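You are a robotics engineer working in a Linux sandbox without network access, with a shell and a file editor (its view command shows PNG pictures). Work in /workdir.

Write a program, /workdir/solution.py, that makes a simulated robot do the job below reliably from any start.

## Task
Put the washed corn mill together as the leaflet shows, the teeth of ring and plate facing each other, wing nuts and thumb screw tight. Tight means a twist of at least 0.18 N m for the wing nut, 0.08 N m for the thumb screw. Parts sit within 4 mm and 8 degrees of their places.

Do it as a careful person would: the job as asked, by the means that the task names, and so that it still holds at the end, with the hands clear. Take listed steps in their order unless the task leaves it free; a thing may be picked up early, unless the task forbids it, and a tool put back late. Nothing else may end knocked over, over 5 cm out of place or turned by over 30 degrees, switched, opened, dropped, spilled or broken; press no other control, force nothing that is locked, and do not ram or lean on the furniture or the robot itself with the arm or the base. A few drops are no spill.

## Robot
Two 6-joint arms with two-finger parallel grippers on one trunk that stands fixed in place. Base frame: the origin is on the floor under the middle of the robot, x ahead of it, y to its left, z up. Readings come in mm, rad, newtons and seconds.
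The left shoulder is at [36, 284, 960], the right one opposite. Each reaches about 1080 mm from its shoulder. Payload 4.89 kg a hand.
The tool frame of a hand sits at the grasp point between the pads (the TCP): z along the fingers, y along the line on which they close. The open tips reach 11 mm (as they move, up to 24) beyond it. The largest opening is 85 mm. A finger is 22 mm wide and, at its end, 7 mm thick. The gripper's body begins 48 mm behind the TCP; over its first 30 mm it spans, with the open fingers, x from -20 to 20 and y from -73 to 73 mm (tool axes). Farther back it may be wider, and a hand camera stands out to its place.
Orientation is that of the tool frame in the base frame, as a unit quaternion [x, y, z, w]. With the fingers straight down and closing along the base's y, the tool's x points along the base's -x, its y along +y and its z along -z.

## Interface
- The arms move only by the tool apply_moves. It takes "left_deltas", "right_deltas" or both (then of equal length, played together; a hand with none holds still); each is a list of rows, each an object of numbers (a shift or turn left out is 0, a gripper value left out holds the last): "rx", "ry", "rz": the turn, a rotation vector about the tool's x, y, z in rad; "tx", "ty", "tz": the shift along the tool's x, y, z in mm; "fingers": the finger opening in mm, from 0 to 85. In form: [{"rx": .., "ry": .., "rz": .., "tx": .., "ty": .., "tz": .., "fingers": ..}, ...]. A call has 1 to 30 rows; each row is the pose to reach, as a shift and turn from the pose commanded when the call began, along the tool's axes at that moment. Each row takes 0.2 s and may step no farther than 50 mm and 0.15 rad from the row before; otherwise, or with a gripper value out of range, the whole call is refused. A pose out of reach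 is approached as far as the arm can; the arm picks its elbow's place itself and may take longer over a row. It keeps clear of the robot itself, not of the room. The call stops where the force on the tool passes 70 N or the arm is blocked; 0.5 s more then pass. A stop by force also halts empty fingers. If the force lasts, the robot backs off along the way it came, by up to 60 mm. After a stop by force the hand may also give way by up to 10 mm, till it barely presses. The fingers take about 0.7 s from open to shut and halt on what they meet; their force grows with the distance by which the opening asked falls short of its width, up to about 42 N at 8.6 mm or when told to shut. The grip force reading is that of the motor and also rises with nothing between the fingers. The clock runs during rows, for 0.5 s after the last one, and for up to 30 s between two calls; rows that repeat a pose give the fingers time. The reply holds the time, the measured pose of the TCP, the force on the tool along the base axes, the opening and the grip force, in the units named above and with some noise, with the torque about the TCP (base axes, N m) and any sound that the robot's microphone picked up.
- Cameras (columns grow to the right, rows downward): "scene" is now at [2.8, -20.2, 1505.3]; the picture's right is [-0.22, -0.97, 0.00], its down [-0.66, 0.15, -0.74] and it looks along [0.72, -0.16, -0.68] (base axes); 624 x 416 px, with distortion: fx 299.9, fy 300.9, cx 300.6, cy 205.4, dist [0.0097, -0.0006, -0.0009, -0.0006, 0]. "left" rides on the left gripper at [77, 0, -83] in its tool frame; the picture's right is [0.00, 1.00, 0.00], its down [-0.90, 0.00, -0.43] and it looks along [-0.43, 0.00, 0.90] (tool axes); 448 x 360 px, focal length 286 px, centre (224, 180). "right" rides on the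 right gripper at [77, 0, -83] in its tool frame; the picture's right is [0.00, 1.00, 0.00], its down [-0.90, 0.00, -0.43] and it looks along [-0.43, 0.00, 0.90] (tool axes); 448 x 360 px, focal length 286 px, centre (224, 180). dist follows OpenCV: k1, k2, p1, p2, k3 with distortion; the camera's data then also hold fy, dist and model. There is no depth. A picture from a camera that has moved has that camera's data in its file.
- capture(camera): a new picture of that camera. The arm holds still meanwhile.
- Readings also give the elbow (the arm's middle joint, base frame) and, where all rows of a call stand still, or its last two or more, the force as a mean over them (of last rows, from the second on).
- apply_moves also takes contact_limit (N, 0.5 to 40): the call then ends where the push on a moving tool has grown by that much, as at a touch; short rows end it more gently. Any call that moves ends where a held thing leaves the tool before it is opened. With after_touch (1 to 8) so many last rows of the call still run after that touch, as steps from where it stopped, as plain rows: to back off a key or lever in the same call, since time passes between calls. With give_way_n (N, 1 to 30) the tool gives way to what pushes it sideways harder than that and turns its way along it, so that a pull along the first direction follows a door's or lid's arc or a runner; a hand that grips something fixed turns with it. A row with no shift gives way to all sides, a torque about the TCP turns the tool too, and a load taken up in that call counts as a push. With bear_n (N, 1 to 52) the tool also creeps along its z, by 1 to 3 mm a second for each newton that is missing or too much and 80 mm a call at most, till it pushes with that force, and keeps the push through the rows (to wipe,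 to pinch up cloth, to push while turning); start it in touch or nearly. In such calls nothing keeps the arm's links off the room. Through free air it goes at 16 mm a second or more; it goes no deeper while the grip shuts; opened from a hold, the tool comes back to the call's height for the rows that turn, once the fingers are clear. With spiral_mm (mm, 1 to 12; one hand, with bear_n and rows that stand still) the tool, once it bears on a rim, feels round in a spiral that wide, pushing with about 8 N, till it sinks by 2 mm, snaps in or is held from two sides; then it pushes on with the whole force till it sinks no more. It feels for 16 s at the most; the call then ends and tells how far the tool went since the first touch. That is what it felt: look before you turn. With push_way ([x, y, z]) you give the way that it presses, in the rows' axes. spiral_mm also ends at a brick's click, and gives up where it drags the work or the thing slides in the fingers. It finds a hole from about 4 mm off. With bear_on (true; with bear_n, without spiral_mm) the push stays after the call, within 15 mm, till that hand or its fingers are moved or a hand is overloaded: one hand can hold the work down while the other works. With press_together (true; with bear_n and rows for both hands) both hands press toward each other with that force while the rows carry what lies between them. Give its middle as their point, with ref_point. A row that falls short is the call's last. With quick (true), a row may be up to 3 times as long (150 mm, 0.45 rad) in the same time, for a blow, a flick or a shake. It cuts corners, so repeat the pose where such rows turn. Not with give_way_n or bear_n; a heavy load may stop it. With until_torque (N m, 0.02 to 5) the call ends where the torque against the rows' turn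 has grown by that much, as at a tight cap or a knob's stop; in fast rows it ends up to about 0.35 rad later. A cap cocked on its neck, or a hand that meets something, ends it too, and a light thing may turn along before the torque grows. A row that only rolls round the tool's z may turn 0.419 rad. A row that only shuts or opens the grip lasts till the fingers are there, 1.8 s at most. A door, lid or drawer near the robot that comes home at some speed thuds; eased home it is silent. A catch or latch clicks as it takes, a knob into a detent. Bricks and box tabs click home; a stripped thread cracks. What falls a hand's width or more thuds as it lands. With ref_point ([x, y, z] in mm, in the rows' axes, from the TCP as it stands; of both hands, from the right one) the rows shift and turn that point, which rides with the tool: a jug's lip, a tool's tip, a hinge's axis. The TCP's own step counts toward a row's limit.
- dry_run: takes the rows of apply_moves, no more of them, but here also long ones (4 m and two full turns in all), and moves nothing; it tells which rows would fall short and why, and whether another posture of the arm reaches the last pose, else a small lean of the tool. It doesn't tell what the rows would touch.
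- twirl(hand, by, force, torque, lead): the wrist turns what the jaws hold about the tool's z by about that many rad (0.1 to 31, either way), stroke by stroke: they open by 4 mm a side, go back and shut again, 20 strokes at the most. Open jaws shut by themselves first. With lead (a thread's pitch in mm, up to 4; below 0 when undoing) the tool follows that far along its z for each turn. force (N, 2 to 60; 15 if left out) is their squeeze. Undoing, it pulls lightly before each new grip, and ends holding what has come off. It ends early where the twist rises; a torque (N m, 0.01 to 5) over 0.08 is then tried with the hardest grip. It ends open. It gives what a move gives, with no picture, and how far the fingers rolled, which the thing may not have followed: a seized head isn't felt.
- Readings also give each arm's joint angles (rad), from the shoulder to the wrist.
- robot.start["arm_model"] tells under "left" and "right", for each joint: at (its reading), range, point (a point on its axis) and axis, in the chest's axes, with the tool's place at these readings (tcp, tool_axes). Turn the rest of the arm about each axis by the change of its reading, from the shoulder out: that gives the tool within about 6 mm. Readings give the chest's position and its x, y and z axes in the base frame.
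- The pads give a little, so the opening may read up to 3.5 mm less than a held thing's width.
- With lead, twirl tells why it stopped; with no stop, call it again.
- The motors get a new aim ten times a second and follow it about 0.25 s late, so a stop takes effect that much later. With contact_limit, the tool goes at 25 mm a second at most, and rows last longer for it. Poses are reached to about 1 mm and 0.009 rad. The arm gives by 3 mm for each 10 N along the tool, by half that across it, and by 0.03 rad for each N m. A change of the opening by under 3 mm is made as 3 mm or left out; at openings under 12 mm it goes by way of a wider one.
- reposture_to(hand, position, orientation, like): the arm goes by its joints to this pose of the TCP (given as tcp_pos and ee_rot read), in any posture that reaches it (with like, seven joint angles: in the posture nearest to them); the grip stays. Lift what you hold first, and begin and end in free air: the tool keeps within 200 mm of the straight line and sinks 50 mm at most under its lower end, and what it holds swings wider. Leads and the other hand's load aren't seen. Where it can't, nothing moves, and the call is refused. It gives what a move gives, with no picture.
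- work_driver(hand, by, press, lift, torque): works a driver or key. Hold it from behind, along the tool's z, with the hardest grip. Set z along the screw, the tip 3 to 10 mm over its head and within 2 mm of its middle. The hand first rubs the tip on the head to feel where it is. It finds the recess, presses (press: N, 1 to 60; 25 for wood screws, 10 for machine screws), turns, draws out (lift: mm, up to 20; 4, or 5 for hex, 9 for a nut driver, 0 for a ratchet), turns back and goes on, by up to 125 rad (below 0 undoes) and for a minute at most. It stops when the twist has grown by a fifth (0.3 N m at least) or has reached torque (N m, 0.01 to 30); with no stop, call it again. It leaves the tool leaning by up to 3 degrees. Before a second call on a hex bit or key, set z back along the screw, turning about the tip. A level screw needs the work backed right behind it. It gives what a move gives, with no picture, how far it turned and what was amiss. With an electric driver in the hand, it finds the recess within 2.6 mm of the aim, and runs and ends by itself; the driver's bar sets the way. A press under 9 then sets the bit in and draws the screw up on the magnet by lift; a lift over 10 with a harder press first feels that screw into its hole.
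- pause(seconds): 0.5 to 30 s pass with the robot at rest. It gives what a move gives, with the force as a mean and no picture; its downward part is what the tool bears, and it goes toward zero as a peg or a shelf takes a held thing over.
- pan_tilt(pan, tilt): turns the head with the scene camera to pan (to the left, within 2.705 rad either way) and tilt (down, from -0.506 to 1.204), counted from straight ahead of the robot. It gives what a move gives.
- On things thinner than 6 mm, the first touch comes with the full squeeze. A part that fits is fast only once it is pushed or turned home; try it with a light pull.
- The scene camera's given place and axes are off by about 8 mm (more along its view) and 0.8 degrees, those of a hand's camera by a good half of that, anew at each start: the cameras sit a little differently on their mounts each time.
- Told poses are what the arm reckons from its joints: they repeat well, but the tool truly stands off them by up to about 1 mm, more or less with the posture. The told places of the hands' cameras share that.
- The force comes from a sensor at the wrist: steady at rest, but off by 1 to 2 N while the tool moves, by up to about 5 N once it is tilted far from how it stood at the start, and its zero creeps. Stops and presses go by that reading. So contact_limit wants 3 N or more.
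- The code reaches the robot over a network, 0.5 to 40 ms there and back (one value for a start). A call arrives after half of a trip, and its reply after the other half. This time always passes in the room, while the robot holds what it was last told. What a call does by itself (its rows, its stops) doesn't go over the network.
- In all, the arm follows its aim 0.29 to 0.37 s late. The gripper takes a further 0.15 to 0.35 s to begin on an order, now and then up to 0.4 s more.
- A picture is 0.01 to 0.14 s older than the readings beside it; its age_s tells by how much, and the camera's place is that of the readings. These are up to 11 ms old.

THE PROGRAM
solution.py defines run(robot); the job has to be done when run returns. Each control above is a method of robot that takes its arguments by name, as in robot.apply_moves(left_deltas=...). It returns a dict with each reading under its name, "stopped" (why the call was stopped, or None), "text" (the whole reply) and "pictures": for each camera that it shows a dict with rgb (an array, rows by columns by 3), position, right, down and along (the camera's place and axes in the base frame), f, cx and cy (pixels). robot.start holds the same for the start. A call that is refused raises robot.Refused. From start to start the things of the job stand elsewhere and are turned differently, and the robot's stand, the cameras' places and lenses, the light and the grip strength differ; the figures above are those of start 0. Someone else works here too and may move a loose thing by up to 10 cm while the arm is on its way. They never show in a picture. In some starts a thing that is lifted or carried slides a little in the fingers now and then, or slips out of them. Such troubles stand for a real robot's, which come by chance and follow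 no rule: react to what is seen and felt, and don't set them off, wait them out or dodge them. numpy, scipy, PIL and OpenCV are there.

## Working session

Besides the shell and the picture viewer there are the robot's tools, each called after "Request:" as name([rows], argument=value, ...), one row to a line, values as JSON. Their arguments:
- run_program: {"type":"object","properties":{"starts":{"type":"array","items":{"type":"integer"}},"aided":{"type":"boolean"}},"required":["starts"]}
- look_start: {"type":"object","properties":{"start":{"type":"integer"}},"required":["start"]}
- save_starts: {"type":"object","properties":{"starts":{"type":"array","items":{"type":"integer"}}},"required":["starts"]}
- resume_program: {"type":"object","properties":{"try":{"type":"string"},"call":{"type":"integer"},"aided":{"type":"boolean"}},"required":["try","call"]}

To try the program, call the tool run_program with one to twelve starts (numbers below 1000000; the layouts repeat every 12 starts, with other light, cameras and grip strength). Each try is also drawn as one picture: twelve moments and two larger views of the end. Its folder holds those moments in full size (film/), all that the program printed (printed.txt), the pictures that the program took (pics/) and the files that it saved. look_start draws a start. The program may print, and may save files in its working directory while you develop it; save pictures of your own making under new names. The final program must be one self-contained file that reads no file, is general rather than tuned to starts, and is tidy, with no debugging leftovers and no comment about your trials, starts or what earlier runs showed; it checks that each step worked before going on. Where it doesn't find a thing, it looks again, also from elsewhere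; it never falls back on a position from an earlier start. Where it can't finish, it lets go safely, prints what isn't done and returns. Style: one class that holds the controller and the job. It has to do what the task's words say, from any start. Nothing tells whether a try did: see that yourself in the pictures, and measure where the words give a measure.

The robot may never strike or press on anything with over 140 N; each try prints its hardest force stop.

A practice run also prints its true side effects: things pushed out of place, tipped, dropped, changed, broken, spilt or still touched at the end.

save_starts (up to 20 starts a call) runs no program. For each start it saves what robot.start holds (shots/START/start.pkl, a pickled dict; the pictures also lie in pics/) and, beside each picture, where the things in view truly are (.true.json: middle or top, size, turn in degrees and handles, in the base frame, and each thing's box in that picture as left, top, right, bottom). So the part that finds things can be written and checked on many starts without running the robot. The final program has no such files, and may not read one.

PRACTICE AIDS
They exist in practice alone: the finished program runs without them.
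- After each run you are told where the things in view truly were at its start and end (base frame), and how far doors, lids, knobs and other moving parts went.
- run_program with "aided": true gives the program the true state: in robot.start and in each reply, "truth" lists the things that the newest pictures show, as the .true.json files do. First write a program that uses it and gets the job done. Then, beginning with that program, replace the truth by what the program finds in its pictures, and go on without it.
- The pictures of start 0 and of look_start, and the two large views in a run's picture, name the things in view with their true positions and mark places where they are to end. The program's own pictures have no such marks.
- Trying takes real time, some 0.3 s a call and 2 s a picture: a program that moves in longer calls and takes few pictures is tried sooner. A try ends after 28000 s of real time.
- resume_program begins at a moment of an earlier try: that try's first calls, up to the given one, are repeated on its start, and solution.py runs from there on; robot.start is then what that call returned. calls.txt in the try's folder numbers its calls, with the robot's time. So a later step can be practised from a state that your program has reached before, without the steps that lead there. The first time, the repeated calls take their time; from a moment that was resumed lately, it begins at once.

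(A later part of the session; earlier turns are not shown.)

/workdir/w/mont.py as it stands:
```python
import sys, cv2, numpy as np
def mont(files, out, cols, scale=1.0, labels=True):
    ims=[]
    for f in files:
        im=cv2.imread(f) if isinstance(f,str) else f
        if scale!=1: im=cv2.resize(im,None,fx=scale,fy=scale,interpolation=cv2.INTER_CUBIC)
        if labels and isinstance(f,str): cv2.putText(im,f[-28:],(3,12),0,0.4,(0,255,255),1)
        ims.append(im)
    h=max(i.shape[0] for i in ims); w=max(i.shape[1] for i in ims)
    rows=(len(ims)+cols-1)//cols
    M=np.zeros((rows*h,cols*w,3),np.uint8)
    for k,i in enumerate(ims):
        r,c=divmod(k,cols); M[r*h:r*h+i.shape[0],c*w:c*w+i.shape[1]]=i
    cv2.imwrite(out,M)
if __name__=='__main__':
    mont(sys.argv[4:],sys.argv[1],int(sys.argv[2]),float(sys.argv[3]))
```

View /workdir/runs/039_start852010/film.png

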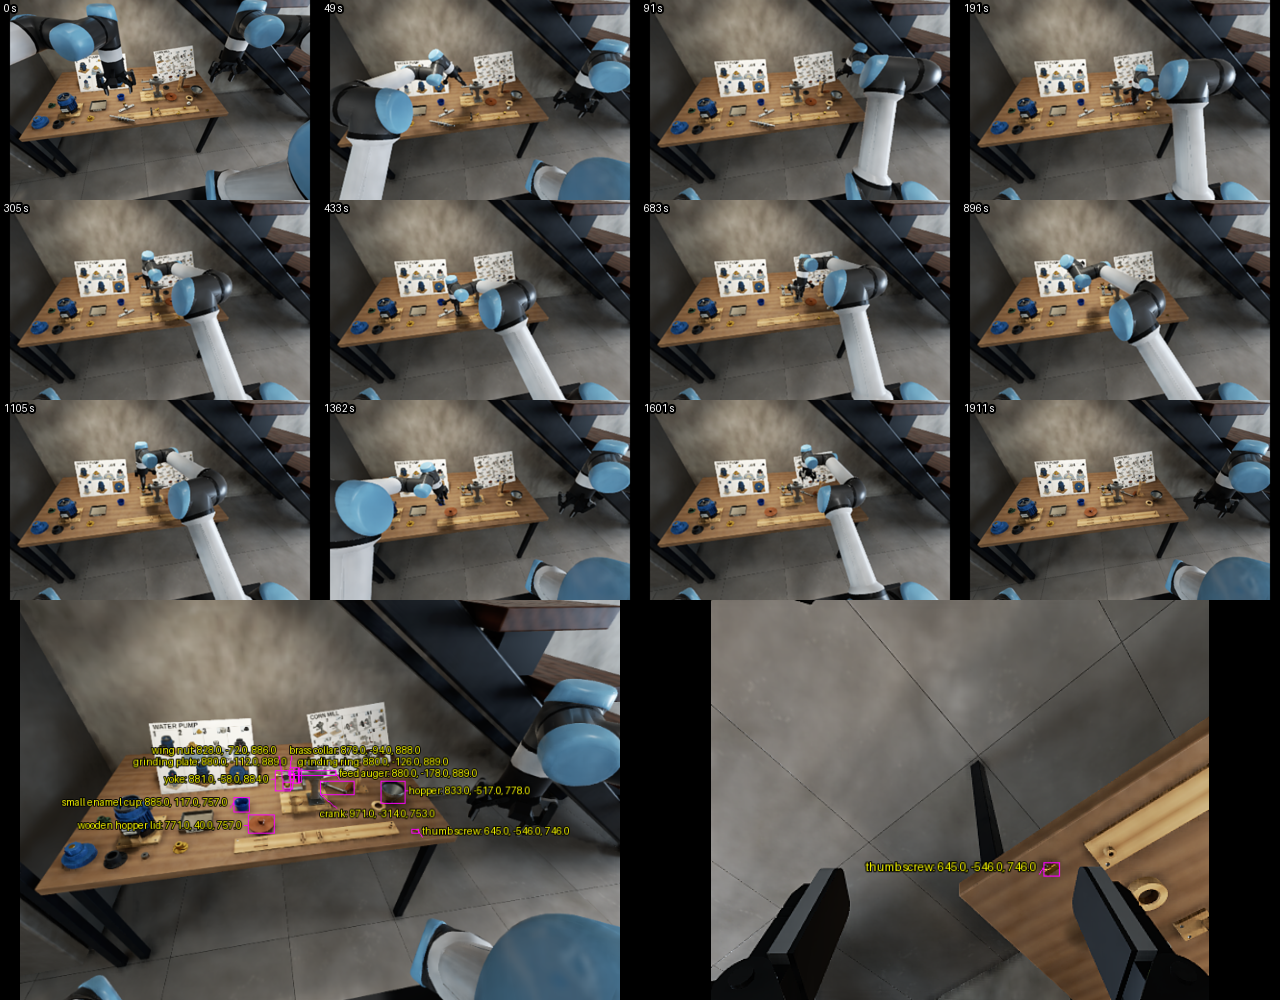

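```bash
cd /workdir; cat src/g_planning.py
```

```text
    # ------------------------------------------------------------------------------- planning

    def seat_of(self, part):
        """A part's seat and the direction out of it."""
        base = self.bench if part.on is None else part.on.pose
        return base @ part.seat, base[:3, :3] @ part.out

    def is_near_seat(self, part):
        if part.pose is None or part.on is not None and not part.on.fitted:
            return False
        seat, out = self.seat_of(part)
        off = (part.pose - seat)[:3, 3]
        aside = norm(off - (off @ out) * out)
        return (aside < max(17, 0.3 * part.kind.shape.radius) and -10 < off @ out < part.clear - 5
                and norm(turn_of(part.pose @ inverse(nearest_alike(part, seat, part.pose)))) < 40 * DEG)

    def source_site(self, part):
        """The site where a part is now. Ways of taking it that are like one that missed cost more."""
        if self.is_near_seat(part):
            seat, out = self.seat_of(part)
            left_to_go = part.clear - (part.pose - seat)[:3, 3] @ out
            if part.kind.name == "auger":
                out = part.pose[:3, 2]
            site = site_for(part.kind, alike(part.kind, part.pose), left_to_go * out)
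        else:
            site = self.lying_site(part.kind, part.pose)
        for miss in part.misses:
            site.costs[:, part.kind.widths[site.grasp_of] == miss.grasp.grip.width] += 1.5
            site.costs[:, site.tools[:, :, 2] @ miss.tool[:3, 2] > np.cos(20 * DEG)] += 2.5
        return site

    def seat_site(self, part):
        """The site where a part belongs."""
        seat, out = self.seat_of(part)
        site = site_for(part.kind, alike(part.kind, seat, part.thread is not None), part.clear * out,
                        (52 if part.thread else 100) * DEG)
        site.gaps[part.kind.rough[site.grasp_of]] = 0
        return site

    def lying_site(self, kind, where):
        """The site where a part lies. Where it lies low, the finger tips should be down as well; from
        above they hardly catch the lower wing of a nut that lies askew."""
        floor = apply(where, kind.shape.corners)[:, 2].min()
        out = (18 if floor < TABLE_TOP + 30 else 26) * Z - 1.5 * self.bench[:3, 0]
        if kind.name == "crank" and difference(kind, where, self.bench @ STANDS_HOLD["crank"]) < 30:
            out = -38 * self.bench[:3, 1]
        if not lies_low(kind, where):
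            return site_for(kind, alike(kind, where), out, floor=self.bench[2, 3])
        poses = [there for axes in ([0], [0, 2]) for there in alike(kind, self.levelled(kind, where, axes))]
        site = site_for(kind, poses, out, floor=self.bench[2, 3])
        site.costs[:, self.bench[2, 3] + site.gaps > floor + 4] += 1.5
        if kind.name == "wing nut" and abs(where[2, 0]) > 0.2:
            site.costs[:, ~kind.rough[site.grasp_of] & (-site.tools[:, 2, 2] > np.cos(35 * DEG))] += 4
        site.gaps[(2 * site.pose_of >= len(poses)) != kind.rough[site.grasp_of]] = 0
        return site

    def levelled(self, kind, where, axes):
        """A nut or screw that lies askew is taken as if some of its axes were level, and it lay a
        little off the table."""
        for axis in axes:
            where = turn(swing(where[:3, axis], where[:3, axis] * (1, 1, 0)), apply(where, 6 * Z)) @ where
        return shift(1.5 * Z) @ set_on_floor(kind, where, self.bench)

    def posture_at(self, hand, side, tool):
        joints = joints_for(hand, tool, side)
        clear = joints is not None and self.arm_leeway(hand, *arm_chain(hand, joints), margin=4) > 0
        return joints if clear else None

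    def ways_out(self, hand, side, tool, opening, least, load=None, left=None, leads=(), widening=0.0):
        """Pairs of tool poses that lead from a pose into free air, with a load or away from a part
        that is left there (both as points in the tool frame). Leads are further shifts to begin
        with. The hand keeps the least distance, and more by the widening's share of its way."""
        boxes = hand_boxes(opening, opening)

        def posture(offset):
            there = shift(offset) @ tool
            joints = self.posture_at(hand, side, there)
            more = widening * min(norm(offset), 80)
            if joints is None or self.hand_clearance(there, boxes, least + more) < least + more:
                return None
            room = min(1 + 0.15 * norm(offset), 4) + more / 2
            if load is not None and self.points_clearance(apply(there, load), room) < room:
                return None
            if left is not None and gap_to(boxes, left - offset @ tool[:3, :3]) < 1.5:
                return None
            return joints

        homeward = unit((apply(MIRROR[hand], ARM_BASE) - tool[:3, 3]) * (1, 1, 0))
        back, start = -tool[:3, 2], joints_for(hand, tool, side)
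        level = unit(back * (1, 1, 0) + 0.01 * homeward)
        up = Z + 0.2 * homeward * (start is None or start[2] < 0.7)
        sideways = [way * np.cross(Z, homeward) + 10 * homeward + 8 * Z for way in (110, -110)]
        for first in [0 * Z, 30 * back, *leads, 80 * back, 60 * unit(homeward + Z),
                      60 * level + 8 * Z, 130 * level + 16 * Z, 170 * level + 20 * Z, *sideways]:
            count = int(norm(first) / 8)
            if any(posture(first * (n + 1) / count) is None for n in range(count)):
                continue
            for rise in np.r_[0:40:8, 40:260:16]:
                joints = posture(first + rise * up)
                if joints is None:
                    break
                if self.may_travel(hand, joints, opening, load, TRAVEL_MARGIN + 5) and (
                        left is None
                        or gap_to(boxes, left - (first + rise * up) @ tool[:3, :3]) > TRAVEL_MARGIN + 5):
                    yield [shift(first) @ tool, shift(first + rise * up) @ tool]
                    break

    def any_way_out(self, *where, **what):
        return next(self.ways_out(*where, **what), None)

    def best_way_out(self, hand, side, tool, opening, least, load=None, left=None, leads=()):
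        """The way out that leaves the most room and, with a load, has the least risk; or None."""
        def risk(way):
            risks = self.risk(polyline([tool] + way, 8), load)
            return risks.sum() + 5 * risks[-1]

        if load is not None:
            leads = [*leads] + [length * self.bench[:3, :3] @ direction(azimuth * DEG, 72 * DEG)
                                for azimuth in (0, 90, 135, 180, 225, 270) for length in (45, 85)]
        for widening in (0.09, 0.04, 0.0):
            ways = self.ways_out(hand, side, tool, opening, least, load, left, leads, widening)
            way = next(ways, None) if load is None else min(ways, key=risk, default=None)
            if way is not None:
                return way
        return None

    def measure_gap(self, site, entry):
        """Finds the room round the hand at an entry. What is nearest also bounds similar entries."""
        grasp = site.kind.grasps[site.grasp_of[entry]]
        boxes = hand_boxes(grasp.grip.width, grasp.grip.width + ROOM_TO_OPEN)
        gap, culprit = self.nearest_to_hand(site.poses[site.pose_of[entry]] @ grasp.tool, boxes, AMPLE_GAP)
        if culprit is not None and gap < site.gaps[entry] - 0.3:
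            others = similar_entries(site, entry, [-HAND_LENGTH * Z], 170)
            others = others[(site.gaps[others] >= LEAST_GAP)
                            & (site.kind.widths[site.grasp_of[others]] == grasp.grip.width)]
            local = np.einsum("ij,ijk->ik", culprit - site.tools[others, :, 3], site.tools[others, :, :3])
            site.gaps[others] = np.minimum(site.gaps[others], box_distance(local[:, None], *boxes).min(axis=1))
        site.gaps[entry] = gap
        site.measured.add(entry)

    def check_visit(self, site, index):
        """Notes a visit in its site if the arm can come and go, or else rules out all like it."""
        hand, entry, side = HANDS[index[0]], index[1], SIDES[index[2]]
        grasp, where = site.kind.grasps[site.grasp_of[entry]], site.poses[site.pose_of[entry]]
        tool, boxes = where @ grasp.tool, hand_boxes(grasp.grip.width, grasp.grip.width)
        visit = SimpleNamespace(hand=hand, side=side, grasp=grasp, tool=tool, pose=where, out=site.out,
                                least=min(float(site.gaps[entry]), 3.0) - 0.3,
                                points=apply(grasp.held, site.kind.coarse))
        visit.clearance = site.gaps[entry]  #DBG
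        freeing = [tool] + line(tool, shift(site.out) @ tool, 10)
        if any(self.posture_at(hand, side, there) is None for there in freeing):
            site.costs[index[0], similar_entries(site, entry, [-HAND_LENGTH * Z], 12), index[2]] = np.inf
        elif (any(self.hand_clearance(there, boxes, visit.least) < visit.least for there in freeing)
              or not self.find_ways(visit, self.any_way_out)):
            site.costs[index[0], similar_entries(site, entry, [-120 * Z, 60 * Y], 12), index[2]] = np.inf
        else:
            site.visits[index] = visit

    def find_ways(self, visit, way_out):
        """Notes in a visit its ways into free air, with and without the part. Tells if it has both."""
        freed, width = shift(visit.out) @ visit.tool, visit.grasp.grip.width
        way_out = partial(way_out, visit.hand, visit.side, least=visit.least)
        loaded = way_out(freed, width, load=visit.points, leads=[25 * unit(visit.out)])
        visit.loaded = loaded and [freed] + loaded
        visit.empty = loaded and way_out(visit.tool, width + ROOM_TO_OPEN, left=visit.points)
        return bool(visit.empty)

    def grasp_costs(self, kind, hands):
        return kind.costs + np.float32([[0 if hand in hands else np.inf] for hand in HANDS])

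    def plan_carry(self, source, target, hands=None, limit=np.inf):
        """The cheapest pair of visits, with one hand and one grasp, to two sites."""
        kind, checks = source.kind, 0
        for step in itertools.count():
            if step % 100 == 0:
                total = self.grasp_costs(kind, hands or self.hands) + least_costs(source) + least_costs(target)
            hand, grasp = divmod(int(total.argmin()), len(kind.grasps))
            if not total[hand, grasp] < limit or checks > 3000:
                return None
            if not is_sound(kind, kind.grasps[grasp]):
                total[:, grasp] = kind.costs[grasp] = np.inf
                continue
            (put_cost, put), (take_cost, take) = (best_entry(site, hand, grasp) for site in (target, source))
            bound, total[hand, grasp] = total[hand, grasp], kind.costs[grasp] + put_cost + take_cost
            if total[hand, grasp] > bound + 0.1:
                continue
            waiting = [(site, index) for site, index in ((target, put), (source, take)) if index not in site.visits]
            if not waiting:
                return SimpleNamespace(take=source.visits[take], put=target.visits[put], cost=total[hand, grasp])
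            site, index = min(waiting, key=lambda item: item[1][1] in item[0].measured)
            if index[1] in site.measured:
                self.check_visit(site, index)
                checks += 1
            else:
                self.measure_gap(site, index[1])

    def free_spots(self, count=3):
        """Places on the bare table that the hands reach well and that lie far from everything."""
        spots = grid_of(np.arange(-150, 11, 10), np.arange(-440, 291, 10), [0]).reshape(-1, 3)
        spots = apply(self.bench, spots)
        points = np.vstack([self.cloud.data] + [self.sweep_of(part) for part in self.parts
                                                if part.kind.name == "crank"])
        near, near_tall = (cKDTree(points[points[:, 2] > self.bench[2, 3] + height, :2]).query(spots[:, :2])[0]
                           for height in (0, 25))
        far = np.max([norm(spots - apply(MIRROR[hand], ARM_BASE)) for hand in self.hands], axis=0)
        worth = np.where(near > 30, np.minimum(near, 70) + np.minimum(near_tall, 130) - 0.25 * far, -np.inf)
        chosen = []
        while len(chosen) < count and np.isfinite(worth.max()):
            chosen.append(spots[worth.argmax()])
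            worth[norm(spots - chosen[-1]) < 120] = -np.inf
        return chosen

    def sweep_of(self, part):
        """Points that a part passes on its way into its seat."""
        seat, out = self.seat_of(part)
        return np.vstack([apply(seat, part.kind.coarse) + gap * out for gap in np.linspace(0, part.clear, 4)])

    def spare_site(self, kind, up, yaw, spot, lift=0.0):
        """The site where a part lies at a spot of the table, or None if it has no room there."""
        where = resting(kind, up, yaw + turn_of(self.bench)[2], spot, self.bench)
        points = apply(where, kind.coarse)
        to_things = self.cloud.query(points, distance_upper_bound=9)[0].min()
        if min(to_things, self.room_distance(points + 9 * Z).min()) < 8:
            return None
        return self.lying_site(kind, shift(lift * Z) @ where)

    def stopovers(self, kind, odd_ups):
        """The ways to lay a part on a free spot of the table: for each the side that is up, a cost,
        whether the part will tip over, a function that makes the site, and the site's least costs."""
        lies = [(up, 0.0, 7.0 * (number >= kind.handy)) for number, up in enumerate(kind.rests)]
        lies += [(up, lift, 10 + lift + 10 * min(tipping(kind, turn(swing(up, Z)), rest) for rest in kind.rests))
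                 for up in odd_ups for lift in (2.0, 10.0)]
        for (rank, spot), (up, lift, cost) in itertools.product(enumerate(self.free_spots()), lies):
            for yaw in np.arange(1 if kind.round and abs(up[2]) > 0.99 else 12) * 30 * DEG:
                make = partial(self.spare_site, kind, up, yaw, spot, lift)
                site = make()
                if site is not None:
                    yield SimpleNamespace(up=up, cost=cost + 0.5 * rank, tips=lift > 0, make=make,
                                          least=least_costs(site))

    def plan_chain(self, source, target, stops):
        """The first carry of the cheapest chain from a source by way of stopovers to a target, and
        whether it ends there. Short of the target, a chain may end at a stopover.

        Nodes 0 and 1 are source and target. The carries' costs are lower bounds until planned."""
        own, count = self.grasp_costs(source.kind, self.hands), len(stops) + 2
        least = np.array([own, own] + [stop.least for stop in stops])
        arriving = CARRY_COST + np.array([np.inf, 0] + [stop.cost for stop in stops])
        ending = np.array([np.inf, 0] + [0 if target is None else unfinished(source, stop.up) for stop in stops])
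        costs, sites, plans = np.zeros((count, count)), {0: source, 1: target}, {}
        costs[[False, True] + [stop.tips or target is None for stop in stops]] = np.inf
        changed = range(count)
        for _ in range(150):
            for node in set(changed) & set(sites):
                least[node] = np.inf if sites[node] is None else least_costs(sites[node])
            for node in changed:
                mine = least[node] + self.grasp_costs(source.kind, self.hands)
                usable = np.isfinite(mine)
                bounds = (least[:, usable] + mine[usable]).min(axis=1, initial=np.inf)
                costs[node], costs[:, node] = np.maximum(costs[node], bounds), np.maximum(costs[:, node], bounds)
            totals, before = dijkstra(costs + arriving, indices=0, return_predecessors=True)
            chain = [int((totals + ending).argmin())]
            if np.isinf((totals + ending).min()):
                break
            while chain[0] != 0:
                chain.insert(0, int(before[chain[0]]))
            waiting = [pair for pair in itertools.pairwise(chain) if pair not in plans]
            if not waiting:
                print("  chain", _, " >> ".join(tellp(plans[pair]) for pair in itertools.pairwise(chain)), chain)  #DBG
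                return plans[0, chain[1]], chain[1] == 1
            changed = min(waiting, key=min)
            sites = {node: sites[node] if node in sites else stops[node - 2].make() for node in (0, 1, *changed)}
            limit = costs[changed] + 4
            plan = self.plan_carry(*(sites[node] for node in changed), limit=limit)
            if plan is None:
                costs[changed] = limit + 2
            else:
                plans[changed], costs[changed] = plan, plan.cost
        print("  no chain", _)  #DBG
        firsts = [(plan.cost + arriving[to], plan, to == 1) for (start, to), plan in plans.items() if start == 0]
        return min(firsts, key=by_score, default=(0, None, False))[1:]

    def plan_move(self, part, aside):
        """The best next carry for a part, and whether it ends at the seat."""
        source, target = self.source_site(part), None if aside else self.seat_site(part)
        if self.plan_carry(source, source) is None:
            return None, False
        direct = target and self.plan_carry(source, target, limit=AWKWARD)
        if direct:
            print("  plan", tellp(direct))  #DBG
            return direct, True
        stops = list(self.stopovers(part.kind, [part.pose[2, :3], *part.kind.brinks]))
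        return self.plan_chain(source, target, stops)

    def hindrance(self, part):
        """The neighbour without which a hand could get at a part, if there is one. A crank that
        isn't screwed on yet may have to come off again."""
        middle = apply(part.pose, part.kind.shape.middle)
        gaps = [(norm(apply(loose.pose, loose.kind.coarse) - middle).min(), loose)
                for loose in self.loose_parts(but=part)]
        near = [loose for gap, loose in sorted(gaps, key=by_score) if gap < 130]
        if part.thread and part.on and part.on.fitted and any(part is loose for loose in self.in_the_way(part.on)):
            near.append(part.on)
        for gone in [[loose] for loose in near] + [near] * (len(near) > 1):
            self.map_obstacles(part, *gone)
            source = self.source_site(part)
            if self.plan_carry(source, source):
                return gone[0]
        return None

    def openness(self, point):
        """How well hands can get at something that lies at a point."""
        local = apply(inverse(self.bench), point)
        floors = np.transpose(FLOORS, (2, 0, 1))[..., :2]
        return (min(self.tall_things.query(point[:2])[0], 70) - 0.8 * max(local[0] + 90, 0)
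                + min(np.abs(box_distance(local[:2], *floors)).min(), 35)
                - max(box_distance(local[:2], *SAFE_AREA), 0))

    def slides(self, part):
        """The shifts by which a part could slide over the table, the most useful one first."""
        points, middle = apply(part.pose, part.kind.coarse), apply(part.pose, part.kind.shape.middle)
        points = points[points[:, 2] > points[:, 2].min() + 5]
        room, found = self.points_clearance(points, 3) - 0.5, []
        for azimuth in np.arange(0, 360, 15) * DEG:
            heading = self.bench[:3, :3] @ direction(azimuth, np.pi / 2)
            run = 0
            while run < 60 and self.points_clearance(points + (run + 5) * heading, 3) > room:
                run += 5
            for length in {run, min(run, 30)} if run >= 15 else ():
                gain = np.mean([self.openness(middle + share * length * heading) for share in (1, 1, 2)])
                found.append((gain - self.openness(middle), length * heading))
        return [slide for gain, slide in sorted(found, key=by_score, reverse=True) if gain > -15]

    def pushers(self, part):
        """Hands, wrist sides and tool poses with shut fingers down where a part lies, the most
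        upright first."""
        middle = apply(part.pose, part.kind.shape.middle)
        floor, corners = apply(part.pose, part.kind.shape.corners)[:, 2].min(), corners_of(*SHUT_HAND)
        for lean, hand, swerve, roll, side in itertools.product(
                (1, 15, 30, 40, 48, 56, 62), self.hands, range(-105, 106, 15), range(4), SIDES):
            homeward = apply(MIRROR[hand], ARM_BASE) - middle
            back = direction(np.arctan2(homeward[1], homeward[0]) + swerve * DEG, lean * DEG)
            tool = frame(-back, np.cross(back, Z), middle + (tip_reach(0) - 6) * back) @ turn(roll * np.pi / 2 * Z)
            tool[2, 3] += floor + 2.5 - apply(tool, corners)[:, 2].min()
            if self.posture_at(hand, side, tool) is not None:
                yield hand, side, tool

    def push_with(self, hand, side, tool, points, slide):
        """The push by which shut fingers, coming along a line through a pose, slide a part that is given
        by its points; None if they would only graze it or have no room."""
        def is_free(there):
            return (self.hand_clearance(there, SHUT_HAND, 1) >= 1
                    and self.posture_at(hand, side, there) is not None)

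        offsets = np.arange(-120, 1, 3)[:, None] * unit(slide)
        local = apply(inverse(tool), points - offsets[:, None])
        pads = SHUT_HAND[0][PADS].min(axis=0), SHUT_HAND[1][PADS].max(axis=0)
        biting = np.nonzero(box_distance(local, *pads).min(axis=1) < -3)[0]
        if not len(biting):
            return None
        end = shift(offsets[biting[0]] + slide - 3 * unit(slide)) @ tool
        if not is_free(end) or not is_free(shift(-slide) @ end):
            return None
        clear = next((n for n in range(biting[0], 0, -1) if gap_to(SHUT_HAND, local[n]) > 3), 0)
        start = shift(offsets[clear]) @ tool
        if gap_to(SHUT_HAND, local[clear]) <= 3 or not all(map(is_free, line(end, start, 8)[::-1])):
            return None
        way_in, way_out = (self.any_way_out(hand, side, there, 0, 0.7, left=local[clear])
                           for there in (start, shift(slide) @ start))
        if not (way_in and way_out):
            return None
        print("  push", hand, side, slide, tool[:3, 2])  #DBG
        return SimpleNamespace(hand=hand, side=side, way_in=way_in[::-1] + [start], end=end,
                               way_out=[shift(slide) @ start] + way_out)

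    def plan_push(self, part):
        """How shut fingers can push a part that no hand can grip toward the open table."""
        points = apply(part.pose, part.kind.coarse)
        for slide, pusher in itertools.product(self.slides(part), self.pushers(part)):
            push = self.push_with(*pusher, points[::len(points) // 150], slide)
            if push is not None:
                return push
        raise Setback(f"there is no way to take hold of the {part.kind.name}")
```

```bash
cd /workdir && ls runs/039_start852010; ls runs/039_start852010/pics | tail -130 | grep png | tr '\n' ' '; cat w/at.py; cat w/off.py | head -120; cat w/p1.py; cat w/mc3.py
```

```text
calls.txt
film
film.png
pics
printed.txt
solution.py
702_right.png 704_right.png 706_right.png 708_right.png 711_right.png 713_right.png 715_right.png 717_right.png 719_right.png 721_right.png 723_right.png 725_right.png 727_right.png 729_right.png 731_right.png 733_right.png 735_right.png 738_right.png 740_right.png 742_right.png 744_right.png 746_right.png 748_right.png 750_right.png 752_right.png 754_right.png 756_right.png 758_right.png 760_right.png 762_right.png 764_right.png 767_right.png 769_right.png 771_right.png 773_right.png 775_right.png 777_right.png 779_right.png 781_right.png 783_right.png 785_right.png 787_right.png 789_right.png 791_right.png 793_right.png 796_right.png 799_right.png 801_right.png 803_right.png 805_right.png 807_right.png 809_right.png 811_right.png 813_right.png 815_right.png 817_right.png 819_right.png 821_right.png 823_right.png 825_right.png 828_right.png 830_right.png 832_right.png 834_right.png 836_right.png # at.py RUN x y z [n] : last n hand pictures that show a base-frame point from near by -> w/a.png
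import sys,glob,json,numpy as np,cv2
def crops(run,p,n,half=45):
    out=[]
    for f in sorted(glob.glob(f'/workdir/runs/{run}/pics/*.json'),key=lambda f:int(f.split('/')[-1].split('_')[0])):
        d=json.load(open(f)); v=np.array([d['right'],d['down'],d['along']])@(np.array(p)-d['position'])
        if not 100<v[2]<330: continue
        u=v[:2]/v[2]*d['f']+(d['cx'],d['cy'])
        if 30<u[0]<418 and 30<u[1]<260:
            im=cv2.getRectSubPix(cv2.imread(f[:-4]+'png'),(2*half,2*half),tuple(map(float,u)))
            im=cv2.resize((255*(im/255.)**.7).astype(np.uint8),(225,225),interpolation=cv2.INTER_CUBIC)
            cv2.putText(im,f.split('/')[-1][:-5],(3,14),0,.45,(0,255,255)); out.append(im)
    out=out[-n:]
    return out+[0*out[0]]*(n-len(out))
if __name__=='__main__':
    cv2.imwrite('/workdir/w/a.png',np.hstack(crops(sys.argv[1],list(map(float,sys.argv[2:5])),5)))
import sys, glob, json, pickle, os, time
sys.path.insert(0,'/workdir/w')
src=''.join(open(f).read() for f in sorted(glob.glob('/workdir/src/*.py')))+open('/workdir/w/dev.py').read()
open(f'/tmp/_all{os.getpid()%4}.py','w').write(src)
exec(compile(src,f'/tmp/_all{os.getpid()%4}.py','exec'))
from mont import mont
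from view import grid
def load_run(d):
    d=glob.glob(f'/workdir/runs/{d}*')[0]
    log=pickle.load(open(d+'/log.pkl','rb'))
    F=[f for f in sorted(glob.glob(d+'/pics/*.png'),key=lambda f:int(os.path.basename(f).split('_')[0])) if '/000_' not in f]
    F=F[len(F)-len(log):]
    V=[]; cal=pickle.load(open(d+'/cal.pkl','rb')) if os.path.exists(d+'/cal.pkl') else {}
    TM=cal.get('told',{h:CAMERA_MOUNT for h in HANDS}); MM=cal.get('mount',TM)
    for e,f in zip(log,F):
        bgr=cv2.imread(f); v=make_view(dict(e['data'],rgb=bgr[...,::-1])); v.bgr=bgr; v.tag=e['tag']; v.e=e; v.file=f; v.n=e['n']
        if e['cam']!='scene':
            v.hand=e['cam']; v.opening=e['state'][v.hand+'_gripper_width']; v.tool=v.pose@inverse(TM[v.hand])
            v.mount=MM[v.hand]; v.bench=cal.get('bench'); v.pose=v.tool@v.mount
        V.append(v)
    return V

def draw(v,items,s=3,crop=None,size=None,blockers=(),gamma=1):
    """items: (shape, pose in base)"""
    ms=[outline(v,sh,inverse(v.pose)@T,blockers,most=900) for sh,T in items]
    px=np.vstack([m.pixels for m in ms])
    H,W=v.bgr.shape[:2]
    if crop is None:
        if len(ms[0].pixels)==0: return np.zeros((10,10,3),np.uint8)
        lo=np.maximum(ms[0].pixels.min(0)-12,0).astype(int); hi=np.minimum(ms[0].pixels.max(0)+12,(W,H)).astype(int)
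    else: lo=np.array(crop[:2]);hi=np.array(crop[2:])
    if size: s=min(size[0]/(hi[0]-lo[0]),size[1]/(hi[1]-lo[1]))
    im=cv2.resize((255*(v.bgr[lo[1]:hi[1],lo[0]:hi[0]]/255.)**gamma).astype(np.uint8),None,fx=s,fy=s,interpolation=cv2.INTER_CUBIC)
    for p in (px-lo+0.5)*s-0.5: cv2.circle(im,tuple((p*16).astype(int)),12,(0,255,0),-1,cv2.LINE_AA,4)
    return im
def set_mount(V,M):
    for v in V:
        if v.hand in M: v.mount=M[v.hand]; v.pose=v.tool@v.mount
def tune(build,P,pairs,steps=(1,0.5,0.25),keys=None,spread=0.8):
    """pairs: list of (view, pose in camera, blockers)"""
    def sc(P):
        sh=build(P); a=b=0
        for v,T,bl in pairs:
            m=outline(v,sh,T,bl,most=5000); a+=edge_support(v,m,spread)@m.lengths; b+=m.lengths.sum()
        return a/b
    best=sc(P)
    for st in steps:
        for k in keys or P:
            for sg in(1,-1):
                ok=False
                for _ in range(4):
                    Q=dict(P); Q[k]+=sg*st; s=sc(Q)
                    if s>best: best=s; P=Q; ok=True
                    else: break
                if ok: break
    return P,best
def ortho(v,T,plane_axis,val,ur,vr,s=4):
    # resample picture on a plane of frame T
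    u=np.arange(ur[0],ur[1],1/s); w=np.arange(vr[1],vr[0],-1/s)
    U,Wv=np.meshgrid(u,w); pts=np.insert(np.stack([U,Wv],-1),plane_axis,val,axis=-1)
    px=project(v,apply(T,pts)); im=cv2.remap(v.bgr,px.astype(np.float32),None,cv2.INTER_CUBIC)
    st=10 if s>=4 else 20
    for a in range(int(np.ceil(ur[0]/st))*st,int(ur[1]),st):
        cv2.putText(im,str(a),(int((a-ur[0])*s)-8,10),0,0.35,(0,255,255))
        for b in range(int(np.ceil(vr[0]/st))*st,int(vr[1]),st):
            cv2.drawMarker(im,(int((a-ur[0])*s),int((vr[1]-b)*s)),(0,255,0),0,3)
    for b in range(int(np.ceil(vr[0]/st))*st,int(vr[1]),st): cv2.putText(im,str(b),(0,int((vr[1]-b)*s)+3),0,0.35,(0,255,255))
    return im
def bundle(build,P,groups,spreads=(2,1.5,1,0.7,0.7),keys=None,pd=2.0,mounts=False,verbose=True):
    """groups: list of dict(views,T,doubt(6),blockers). Fits dims P, poses and optionally mounts."""
    keys=list(P) if keys is None else keys; P=dict(P); P0=dict(P); nk=len(keys); n=nk+18*len(groups)
    for sp in spreads:
        sh=build(P); D=[]
        for k in keys:
            s2=build({**P,k:P[k]+0.002}); d,i=cKDTree(s2.points).query(sh.points); D.append(np.where((d<0.02)[:,None],s2.points[i]-sh.points,0)/0.002)
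        D=np.array(D); tree=cKDTree(sh.points); rows=[]
        for gi,g in enumerate(groups):
            for v in g['views']:
                C=inverse(v.pose)@g['T']; m=outline(v,sh,C,g.get('blockers',()),most=3000)
                if len(m.points)<5: continue
                idx=tree.query(m.points)[1]; J=np.zeros((len(idx),n))
                f=lambda pts:np.einsum('ij,ij->i',pixels_of(v,pts)-m.pixels,m.normals)/1e-4
                for k in range(nk): J[:,k]=f(apply(C,m.points+1e-4*D[k][idx]))
                for k in range(6):
                    e=small_move(1e-4*np.eye(6)[k]); J[:,nk+18*gi+k]=f(apply(C@e,m.points))
                    if mounts: J[:,nk+18*gi+6+6*HANDS.index(v.hand)+k]=f(apply(inverse(e)@C,m.points))
                rows.append((J,m.lengths,*edges_across(v,m,2.5*sp+1)))
        J,L,O,S=map(np.concatenate,zip(*rows))
        prior=np.r_[np.full(nk,pd),np.concatenate([list(g.get('doubt',[5,5,5,.05,.05,.05]))+[3,3,3,.01,.01,.01]*2 for g in groups])]
        x=np.zeros(n)
        for _ in range(10):
            miss=O-(J@x)[:,None]; od=S**2*np.exp(-.5*(miss/sp)**2); od*=(L/(od.sum(1)+.1)/(8*sp**2))[:,None]
            H=J.T*od.sum(1)@J+np.diag(1/prior**2); x=np.linalg.solve(H,J.T@(od*O).sum(1))
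        sc=((S*np.exp(-.5*(miss/.8)**2)).max(1)@L)/L.sum()
        for k,dx in zip(keys,x): P[k]+=dx
        for gi,g in enumerate(groups):
            y=x[nk+18*gi:]; g['T']=g['T']@small_move(y[:6])
            if mounts:
                M={v.hand:v.mount@small_move(y[6+6*HANDS.index(v.hand):][:6]) for v in g['views']}; set_mount(g['views'],M); g['M']=M
    sd=np.sqrt(np.diag(np.linalg.inv(H)))
    if verbose: print('score %.3f'%sc,', '.join(f'{k}={P[k]:.1f}'+('' if s<0.15 else f'(±{s:.1f})') for k,s in zip(keys,sd)))
    return P
def cal_run(r):
    V=load_run(r); M,B=pickle.load(open('/workdir/w/cal.pkl','rb'))[r]; set_mount(V,M); return V,B
def face_on(v,p,half,s,up=Z,gamma=0.8):
    z=unit(v.pose[:3,3]-p); T=frame(z,up if abs(z@up)<0.95 else X,p)
    im=ortho(v,T,2,0,(-half,half),(-half,half),s); return (255*(im/255.)**gamma).astype(np.uint8)
def truth_of(v,name,near=None):
    c=[t for t in v.e['truth'] if t['name']==name]
    return min(c,key=lambda t:norm(np.array(t['centre'])-v.pose[:3,3]))
def bench_of(s):
    k=s%12
    return (shift((35,-35,0))@turn(Z*45*DEG) if k==4 else shift((0,{1:200,2:-200,3:-100,9:-100,10:-100,11:-100}.get(k,0),0)))@W_BENCH
def all_truth(V):
    out={}
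    for v in V:
        for t in v.e['truth'] or []: out[(t['name'],tuple(np.round(np.array(t['centre'])/8)))]=t
    res=[]
    for t in out.values():
        if not any(r['name']==t['name'] and norm(np.array(r['centre'])-t['centre'])<5 for r in res): res.append(t)
exec(open('/workdir/w/off.py').read())
class Fake:
    start=pickle.load(open('/workdir/shots/0/start.pkl','rb'))
def world(k):
    d=pickle.load(open(f'/workdir/w/lay{k}.pkl','rb')); m=MillAssembler(Fake); m.bench=d['bench']; m.room=room_boxes(d['leaflet'],3.0)
    m.hands=['left'] if k==4 else list(HANDS); F=list(d['found'])
    for p in m.parts:
        i=[n for n,_ in F].index(p.kind.name); W=F.pop(i)[1]
        if k==8 and p.kind.name=='spacer': W=resting(p.kind,X,(-66+180)*DEG,np.array((680.5,-313,750)),m.bench)
        pts=apply(W,p.kind.points); dz=(floor_under(m.bench,pts)-pts[:,2]).max()
        if p.kind.name=='ring': W=m.bench@STANDS_HOLD['ring']
        p.pose=shift(dz*Z)@W if dz>-3 else W
    return m
if __name__=='__main__':
  names=sys.argv[2].split(',') if len(sys.argv)>2 else None
  for k in map(int,sys.argv[1].split(',')):
    m=world(k)
    for p in m.parts:
        if names is None or p.kind.name[:4] in names:
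            t=time.time(); m.map_obstacles(p)
            pl=m.plan_carry(m.lying_site(p.kind,p.pose),m.seat_site(p))
            print(k,p.kind.name[:5],tellp(pl),'%.0fs'%(time.time()-t),flush=True)
        p.pose=m.seat_of(p)[0]; p.fitted=True
# round parts against the leaflet's foot: mc3.py seeds
exec(open('/workdir/w/p1.py').read().split("if __name__")[0])
import builtins
def print(*a,**k): pass
for seed in eval(sys.argv[1]):
    R=np.random.default_rng(seed); k=R.choice([0,2,3,4,5,6,7,8,9,10,11]); i=(7,3,7,1)[seed%4]; m=world(k)
    for p in m.parts[:i]: p.pose=m.seat_of(p)[0]; p.fitted=True
    p=m.parts[i]; m.map_obstacles(p); Lf=m.bench@inverse(m.room[0][5])
    while True:
        s=apply(Lf,(0,R.uniform(-200,210),0)); s[2]=750
        W=resting(p.kind,X if i!=1 else Z,R.uniform(0,7),s,m.bench); n=unit(Lf[:3,0]*(1,1,0))
        W=shift(-n*(apply(inverse(Lf)@W,p.kind.coarse)[:,0].max()+R.uniform(0,4))/(n@Lf[:3,0]))@W
        if m.cloud.query(apply(W,p.kind.coarse))[0].min()>3: break
    p.pose=W; o=[]; t=time.time()
    for margin in (3,):
        m.room[1][5,0]=-margin; m.map_obstacles(p); src=m.source_site(p)
        if m.plan_carry(src,src): o.append('take'); break
        try: m.plan_push(p); o.append('push')
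        except Setback: o.append('NONE')
    builtins.print(seed,'L%d'%k,p.kind.name,apply(inverse(m.bench),W[:3,3])[:2].round(),*o,'%.0fs'%(time.time()-t),flush=True)
```

```bash
cd /workdir && cat src/b_models.py
```

```text
# ------------------------------------------------------------------------- the mill and its parts

TABLE_TOP = 740.0
AXIS = 149.8  # the height of the barrel's axis over the table
STUD_X, STUD_Y, STUD_FOOT, STUD_TOP = 52.2, 58.6, AXIS - 24.4, AXIS - 3.3
THROAT_Y, THROAT_TOP = -45.1, AXIS + 41.4
RACK_X, RACK_TOP, BOARD_TOP = -205.1, 7.6, 10.3
RING_DROP = 12.5  # how much lower the ring hangs on the shaft than on its spigot
LEAFLET_LEAN = 0.47
FLOORS = (((RACK_X - 32.7, RACK_X + 32.7), (-348.3, 270.9), (0, RACK_TOP)),  # rack
          ((-64.9, 64.9), (-119.7, 85.7), (0, BOARD_TOP)),                   # mill's board
          ((20.2, 69), (-314.6, -255.2), (0, 7.6)))                          # foot of crank stand

# Where parts are looked for, and from where (azimuths and leans in degrees), in the bench frame.
WORK_AREA = np.arange(-290, 280, 3), np.arange(-540, 530, 3)
ON_THE_MILL = np.arange(-90, 91, 5), np.arange(-190, 170, 5), np.arange(60, 300, 5)
SCAN_POINTS = np.array([(-180, -90, 0), (-180, -270, 0), (-180, -450, 0), (50, -430, 0), (50, -220, 0),
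                        (-180, 90, 0), (-180, 270, 0), (50, 300, 0), (50, 130, 0)], float)
ROUND_THE_MILL = (95, 55), (150, 50), (205, 50), (265, 55)
PERCHED = 55.0  # a part whose middle is higher than this does not lie on the table
SAFE_AREA = np.array([(-170, -400), (30, 300)])  # well away from the table's edges, and in reach


def room_boxes(leaflet, doubt=10.0):
    """What stands round the mill's end of the table, as (pose, low, high) in the bench frame. The
    leaflet may be nearer than its pose says by the doubt."""
    level = pose()
    stairs = shift((0, -369, 577)) @ turn(0.574 * X)
    pump_leaflet = shift((142, 386, 0)) @ turn(LEAFLET_LEAN * Y)
    boxes = [(level, (-295, -548, -740), (520, 915, 0)),          # table
             (level, (-360, 950, -740), (600, 1500, 1200)),       # side wall
             (level, (-250, 535, 0), (40, 900, 175)),             # pump
             (level, (-215, 363, 0), (5, 540, 26)),               # tray and impeller
             (pump_leaflet, (0, -215, 0), (140, 215, 305)),       # the leaflets with their props
             (leaflet, (-doubt, -222, -3), (140, 222, 310)),
             (stairs, (-101, -1500, -3), (600, 1500, 400)),       # stringers
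             (stairs, (-250, -1500, 105), (600, 1500, 1200))]     # treads and railing
    boxes += [(level, *np.transpose(spans)) for spans in FLOORS]
    return (np.array([inverse(b[0]) for b in boxes]), np.array([b[1] for b in boxes], float),
            np.array([b[2] for b in boxes], float))


def mill_body():
    """Barrel, throat, column and brackets with their studs, on the board with the ring for the cup."""
    on_axis = (0, AXIS)
    column = [((-89.6, 20), (-38.4, 20)), ((-73.7, 48.5), (-48.4, 48.5)),
              ((-70.1, 100), (-44.4, 100)), ((-76.3, 128.2), (-28.5, 128.2))]
    pieces = [rod(1, (-84, 7.1), 37, "steel", on_axis, bore=33),
              rod(1, (-90.5, -5.9), 45.8, "steel", on_axis, bore=35, floor=7),
              rod(1, (-5.9, 0), 61.7, "steel", on_axis, bore=35),
              rod(1, (-105.1, -90), 27.6, "steel", on_axis, bore=14.7),
              rod(2, (AXIS + 12, THROAT_TOP), 42, "steel", (0, THROAT_Y), bore=31),
              block((-37.9, 37.9), (-98.1, -30.8), (9, 20), "steel", 1),
              block(*FLOORS[1], "pine"), rod(2, (BOARD_TOP, 14.3), 60, "pine", (0, 21), bore=51)]
    pieces += [slab(0, (-9, 9), low + high, "steel") for low, high in itertools.pairwise(column)]
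    for s in (1, -1):
        pieces += [block((s * 44.1, s * 60.4), (-10, 70), (AXIS - 33.7, STUD_FOOT), "steel", 1),
                   block((s * 22, s * 60.4), (-13.4, -0.7), (AXIS - 33.7, AXIS - 6.5), "steel", 1),
                   rod(2, (STUD_FOOT, STUD_TOP), 5.4, "steel", (s * STUD_X, STUD_Y))]
    return solid(pieces, 2)


def stands():
    """The drying rack with its slots and cradles, and the stands for crank and hopper."""
    pieces = [block(*FLOORS[0], "pine"), block(*FLOORS[2], "pine"),
              rod(2, (RACK_TOP, 19), 15.4, "pine", (RACK_X, -325.6), bore=7),
              block((34.5, 54.7), (-273.5, -258.5), (7, 147), "pine"),
              rod(1, (-312.3, -273), 13.7, "pine", (44.6, 135.4)),
              rod(2, (0, 20), 58, "pine", (-86, -319.5), bore=32)]
    pieces += [block((RACK_X - 16, RACK_X + 16), (y - 2.4, y + 2.4), (RACK_TOP, 21), "pine")
               for y in (28.3, 14.9, -37.2, -49.5)]
    chocks = (((15, 22.7), (18, 25), 13), ((15, 22.7), (-47, -40), 13), ((12, 18), (152, 203), 12),
              ((8, 14), (-105, -89), 11), ((9, 15), (-157, -145), 11))
    pieces += [block(RACK_X + s * np.array(xs), ys, (RACK_TOP, top), "pine")
               for xs, ys, top in chocks for s in (1, -1)]
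    return solid(pieces, 2.5)


def grip(at, across, width, play=4.0, cost=0.0, rough=False):
    """A place to hold a part by; its middle may lie up to `play` beside that of the pads. A rough
    grip is good enough to move a part on the table, but not to seat it."""
    return SimpleNamespace(at=np.array(at, float), across=across, width=width, play=play, cost=cost,
                           rough=rough)


def rough_grip(at, across, width, play=0.0, cost=6.0):
    return grip(at, across, width, play, cost, rough=True)


def slanting_grips(shape, angles):
    """Rough grips from corner to corner of a part that lies with its y axis upright."""
    for angle in angles:
        across = spin(1, angle * DEG) @ X
        along = shape.corners @ across
        ends = np.array([shape.corners[np.abs(along - end) < 0.3].mean(axis=0)
                         for end in (along.min(), along.max())]) * (1, 0, 1)
        offset = norm(np.cross(ends[1] - ends[0], across)) / 2
        if offset < 9.5:
            yield rough_grip(ends.mean(axis=0), across, np.ptp(along), 9.5 - offset, 5 + offset / 3)


def tilts(toward, *degrees):
    """Directions that lean from z toward another axis."""
    return [np.cos(tilt * DEG) * Z + np.sin(tilt * DEG) * toward for tilt in degrees]


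def kind_of(name, pieces, rests, grips, slants=(), brinks=(), twins=(), round_=False, teeth=0, handy=1,
            spacing=1.5):
    """A kind of part.

    Rests are the directions in it that can point up while it lies still; the first `handy` ones
    are those to lay it down in. Let go with a brink pointing up, it tips into one of them. Twins
    are the axes of the half turns that leave it looking the same, teeth the side of z that has them.
    """
    shape = solid(pieces, spacing)
    cell = np.sqrt(shape.radius) / 3.2
    return SimpleNamespace(
        name=name, shape=shape, cell=cell, round=round_, teeth=teeth,
        points=thin_out(skin(shape), 0.8 * cell), coarse=thin_out(skin(shape), 1.6 * cell),
        paint=pieces[0].paint, paints={piece.paint for piece in pieces} - {None},
        rests=unit(rests), handy=handy, brinks=brinks, twins=[pose()] + [turn(np.pi * axis) for axis in twins],
        grips=grips + list(slanting_grips(shape, slants)), grasps=None)


def part_kinds():
    yield kind_of(
        "auger", round_=True, spacing=2,
        pieces=[rod(2, (-93.8, 94.2), 13.6, "steel"), rod(2, (-30.3, 53.6), 18.6, "steel"),
                rod(2, (-24, 47.5), 25, None), rod(2, (-21, -20), 31.6, None), rod(2, (43.5, 44.5), 31.6, None)],
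        rests=[X],
        grips=[grip((0, 0, 73), X, 14, 0), grip((0, 0, -50), X, 14, 8, cost=2), rough_grip((0, 0, -77), X, 14)])
    yield kind_of(
        "ring", round_=True, teeth=1,
        pieces=[rod(2, (0, 6.6), 58, "iron", bore=39.6)],
        rests=[X, Z, -Z],
        grips=[grip((0, 0, 3.3), X, 58, 9.5), rough_grip((22.7, 0, 3.3), X, 12.6),
               rough_grip((24.4, 0, 3.3), Z, 6.6)])
    yield kind_of(
        "plate", round_=True, teeth=-1, handy=2,
        pieces=[rod(2, (0, 6.6), 58, "iron", bore=16.4), rod(2, (6.6, 18.5), 24, "iron", bore=16.4)],
        rests=[Z, X, (0.47, 0, -0.88), -Z, (1, 0, 0.3), (1, 0, -0.3)],
        grips=[grip((0, 0, 3.3), X, 58, 8), grip((0, 0, 13), X, 24, 8), rough_grip((23, 0, 3.3), Z, 6.6)])
    yield kind_of(
        "collar", round_=True, twins=[X], spacing=1,
        pieces=[rod(2, (-7.8, 7.8), 21.8, "brass", bore=15)],
        rests=[X, Z],
        grips=[grip((0, 0, 0), X, 21.8, 7), grip((0, 0, 0), Z, 15.6, cost=2)],
        slants=(25, 50))
    yield kind_of(
        "yoke",
        pieces=[block((-64.2, 64.2), (-10.8, 10.8), (0, 8.8), "steel"),
                block((-10.7, 10.7), (-8.7, 8.7), (6, 36.7), "steel", 1.3),
                rod(1, (-12.3, 30.8), 7.2, "steel", (0, 24)),
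                rod(1, (8.7, 14.1), 15.7, "brass", (0, 24)),
                rod(1, (30.8, 40), 21.3, "brass", (0, 24)),
                *[rod(2, (8, 8.81), 7.3, "steel", (x, 0)) for x in (STUD_X, -STUD_X)]],
        rests=[Z, (0, 1, 0.1), (0, -0.4, 0.9), (0, -0.6, -0.8), (0.46, 0, -0.89), (-0.46, 0, -0.89)],
        grips=[grip((0, 0, 25), X, 21.4), grip((0, 35.4, 24), X, 21.3, cost=2),
               *[grip((x, 0, z), Y, 21.6, 0, abs(x) / 9) for x in (27, -27, 42, -42) for z in (6, 8.5)],
               *[rough_grip((x, 0, 4.4), Z, 8.8) for x in (26, -26, 44, -44)],
               *[rough_grip((x, 0, 5.5), spin(2, skew) @ Y, 21.6 + 27 * abs(skew), 8, 4 + 8 * abs(skew))
                 for x in (31, -31) for skew in (-0.45, -0.25, -0.12, 0.12, 0.25, 0.45)]])
    wing = np.array([(6, 2.3), (17, 9.5), (17, 19), (15.5, 20.6), (8.4, 20.6), (6, 13)])
    yield kind_of(
        "wing nut", twins=[Z], handy=2, spacing=1,
        pieces=[rod(2, (0, 11.7), 15, "brass", bore=6.4),
                slab(1, (-1.8, 1.8), wing, "brass"), slab(1, (-1.8, 1.8), wing * (-1, 1), "brass")],
        rests=[Y, Z, -Z, (0, 0.87, -0.5), (0.34, 0.93, 0.1), (-0.34, 0.93, 0.1)],
        grips=[grip((0, 0, 14.3), X, 34, 8), rough_grip((0, 0, 5), Y, 15), rough_grip((0, 0, 17), Y, 3.6, 6)],
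        slants=(20, 40, 55, 90, -55, -40, -20))
    yield kind_of(
        "spacer", round_=True, twins=[X], spacing=1,
        pieces=[rod(2, (-6.1, 6.1), 27.2, "nylon", bore=16.5)],
        rests=[X, Z],
        grips=[grip((0, 0, 0), X, 27.2, 8), grip((0, 0, 0), Z, 12.2, cost=2)],
        slants=(20, 40, 60))
    yield kind_of(
        "crank",
        pieces=[rod(1, (-70.5, -52.3, -24.6, -3.7), (18.2, 25.4, 23.8, 15.8), "red", (0, -100)),
                rod(1, (-9.7, 9.7), 26, "steel", bore=16),
                rod(2, (9, 23.9), 15.8, "steel", bore=8.3),
                block((-6.4, 6.4), (-1, 7), (-100, -10), "steel", 1),
                rod(1, (-3.7, 6.5), 20, "steel", (0, -100))],
        rests=[(0, -1, 0.033), (1, 0, -0.03), (-1, 0, -0.03)],
        brinks=tilts(-Y, 60, 70, 78),
        grips=[*[grip((0, 0, 0), spin(1, roll * DEG) @ X, 26) for roll in (0, 11, -11)],
               grip((0, -6, 0), X, 26, cost=0.3),
               rough_grip((0, -40, -100), X, 24.6), rough_grip((0, -40, -100), Z, 24.6),
               rough_grip((0, 3, -62), X, 12.8), rough_grip((0, 3, -50), Y, 8)])
    yield kind_of(
        "thumb screw", twins=[Z], spacing=1,
        pieces=[block((-11.7, 11.7), (-2.4, 2.4), (3.6, 19), "brass", 0.8),
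                rod(2, (0, 3.2), 12.4, "brass"), rod(2, (-9.4, 0), 5.3, "steel")],
        rests=[(0, 0.97, -0.23), (0, 0.94, 0.34), (0.35, 0.92, -0.15), (-0.35, 0.92, -0.15), Z],
        grips=[grip((0, 0, 10), X, 23.6, 9)],
        slants=(30, 60, 80, -80, -60, -30))
    yield kind_of(
        "hopper", round_=True, spacing=2,
        pieces=[rod(2, (15, 61.4), (40, 97.8), "steel", bore=(23.8, 92)),
                rod(2, (0, 15), 30, "steel", bore=23.8), rod(2, (61.4, 76), 97.8, "steel", bore=92)],
        rests=[Z, -Z, (0.87, 0, 0.48)],
        brinks=tilts(X, 80, 100),
        grips=[grip((46.8, 0, 69), X, 4.2), rough_grip((0, 0, 6), X, 30, 7)])
    yield kind_of(
        "lid", round_=True, spacing=2,
        pieces=[rod(2, (7.7, 12.5), 99.8, "red"), rod(2, (0, 7.7), 88, "red"), rod(2, (12.5, 20), 17.8, "red"),
                rod(2, (20, 23, 33.6, 35.6), (17.8, 23.6, 23.6, 18.6), "red")],
        rests=[Z, -Z, (0.5, 0, -0.87)],
        brinks=tilts(X, 25, 40, 55),
        grips=[grip((0, 0, 28.3), X, 23.6), rough_grip((37, 0, 6.25), Z, 12.5, 7)])
    yield kind_of(
        "cup", round_=True,
        pieces=[rod(2, (0, 35.2), (46.7, 60.4), "blue", bore=(42.8, 57), floor=3)],
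        rests=[Z, -Z, (0.98, 0, 0.19)],
        brinks=tilts(X, 20, 100),
        grips=[grip((0, 0, 33), X, 60), rough_grip((0, 0, 17.6), Z, 35.2), rough_grip((0, 0, 9), X, 54, 7)])


MILL, STANDS = mill_body(), stands()
LEAFLET = solid([block((0, 1), (-210, 210), (0, 297), "paper")], 3)
KINDS = {kind.name: kind for kind in part_kinds()}
SEARCH_ORDER = ("cup", "lid", "crank", "hopper", "ring", "yoke", "auger", "plate", "spacer",
                "wing nut", "thumb screw", "collar")

# How the crank hangs on its peg and the ring stands in its slot, if the pictures show them there.
STANDS_HOLD = {"crank": shift((44.6, -299.4, 134.8)) @ turn(0.02 * X),
               "ring": frame(Y, Z, (RACK_X - 1, 18.4, 36.6))}

# A threaded part is started this deep. It is run down by fingers that stand `fork` apart, with
# their tips `low` over its base, and tightened to its twist (N m) with the tips `high` over it.
NUT_THREAD = SimpleNamespace(started=5.3, pitch=1.0, fork=22.0, low=9.0, high=14.0, twist=0.18)
SCREW_THREAD = SimpleNamespace(started=2.7, pitch=1.0, fork=18.0, low=8.0, high=8.0, twist=0.08)


def leaflet_steps():
    """The parts in the leaflet's order. Each has its seat and the way out of it, in the frame of
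    the bench or of the part that it sits on, and the length over which it is guided there."""
    def part(name, seat, out, guided, clear=0.0, on=None, thread=None):
        return SimpleNamespace(kind=KINDS[name], seat=seat, out=out, guided=guided, on=on,
                               clear=max(clear, guided) + 10, thread=thread,
                               pose=None, last_seen=None, doubted_at=-np.inf, dead_ends=[], misses=[],
                               fell=False, fitted=False, tight=thread is None, steps=0)

    def on_axis(y, sag=0.3):
        return frame(Y, Z, (0, y, AXIS - sag))

    crank = part("crank", shift((0, -127, AXIS - 0.3)), -Y, 29, clear=33)
    hopper = part("hopper", shift((0, THROAT_Y, THROAT_TOP - 15)), Z, 15)
    return [part("auger", on_axis(-50.5), Y, 82, clear=153),
            part("ring", on_axis(0), Y, 7.1, clear=43.5),
            part("plate", on_axis(7.5, 0.9), Y, 36),
            part("collar", on_axis(33.8, 0.9), Y, 17.5),
            part("yoke", shift((0, STUD_Y, STUD_FOOT)), Z, 21.1),
            *[part("wing nut", shift((s * STUD_X, STUD_Y, STUD_FOOT + 8.8)), Z, 12.3, thread=NUT_THREAD)
              for s in (1, -1)],
            part("spacer", on_axis(-111.2), -Y, 41, clear=45),
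            crank,
            part("thumb screw", shift(23.9 * Z), Z, 9.4, on=crank, thread=SCREW_THREAD),
            hopper,
            part("lid", shift(68.3 * Z), Z, 7.7, on=hopper),
            part("cup", shift((0, 21, BOARD_TOP)), Z, 4)]
```

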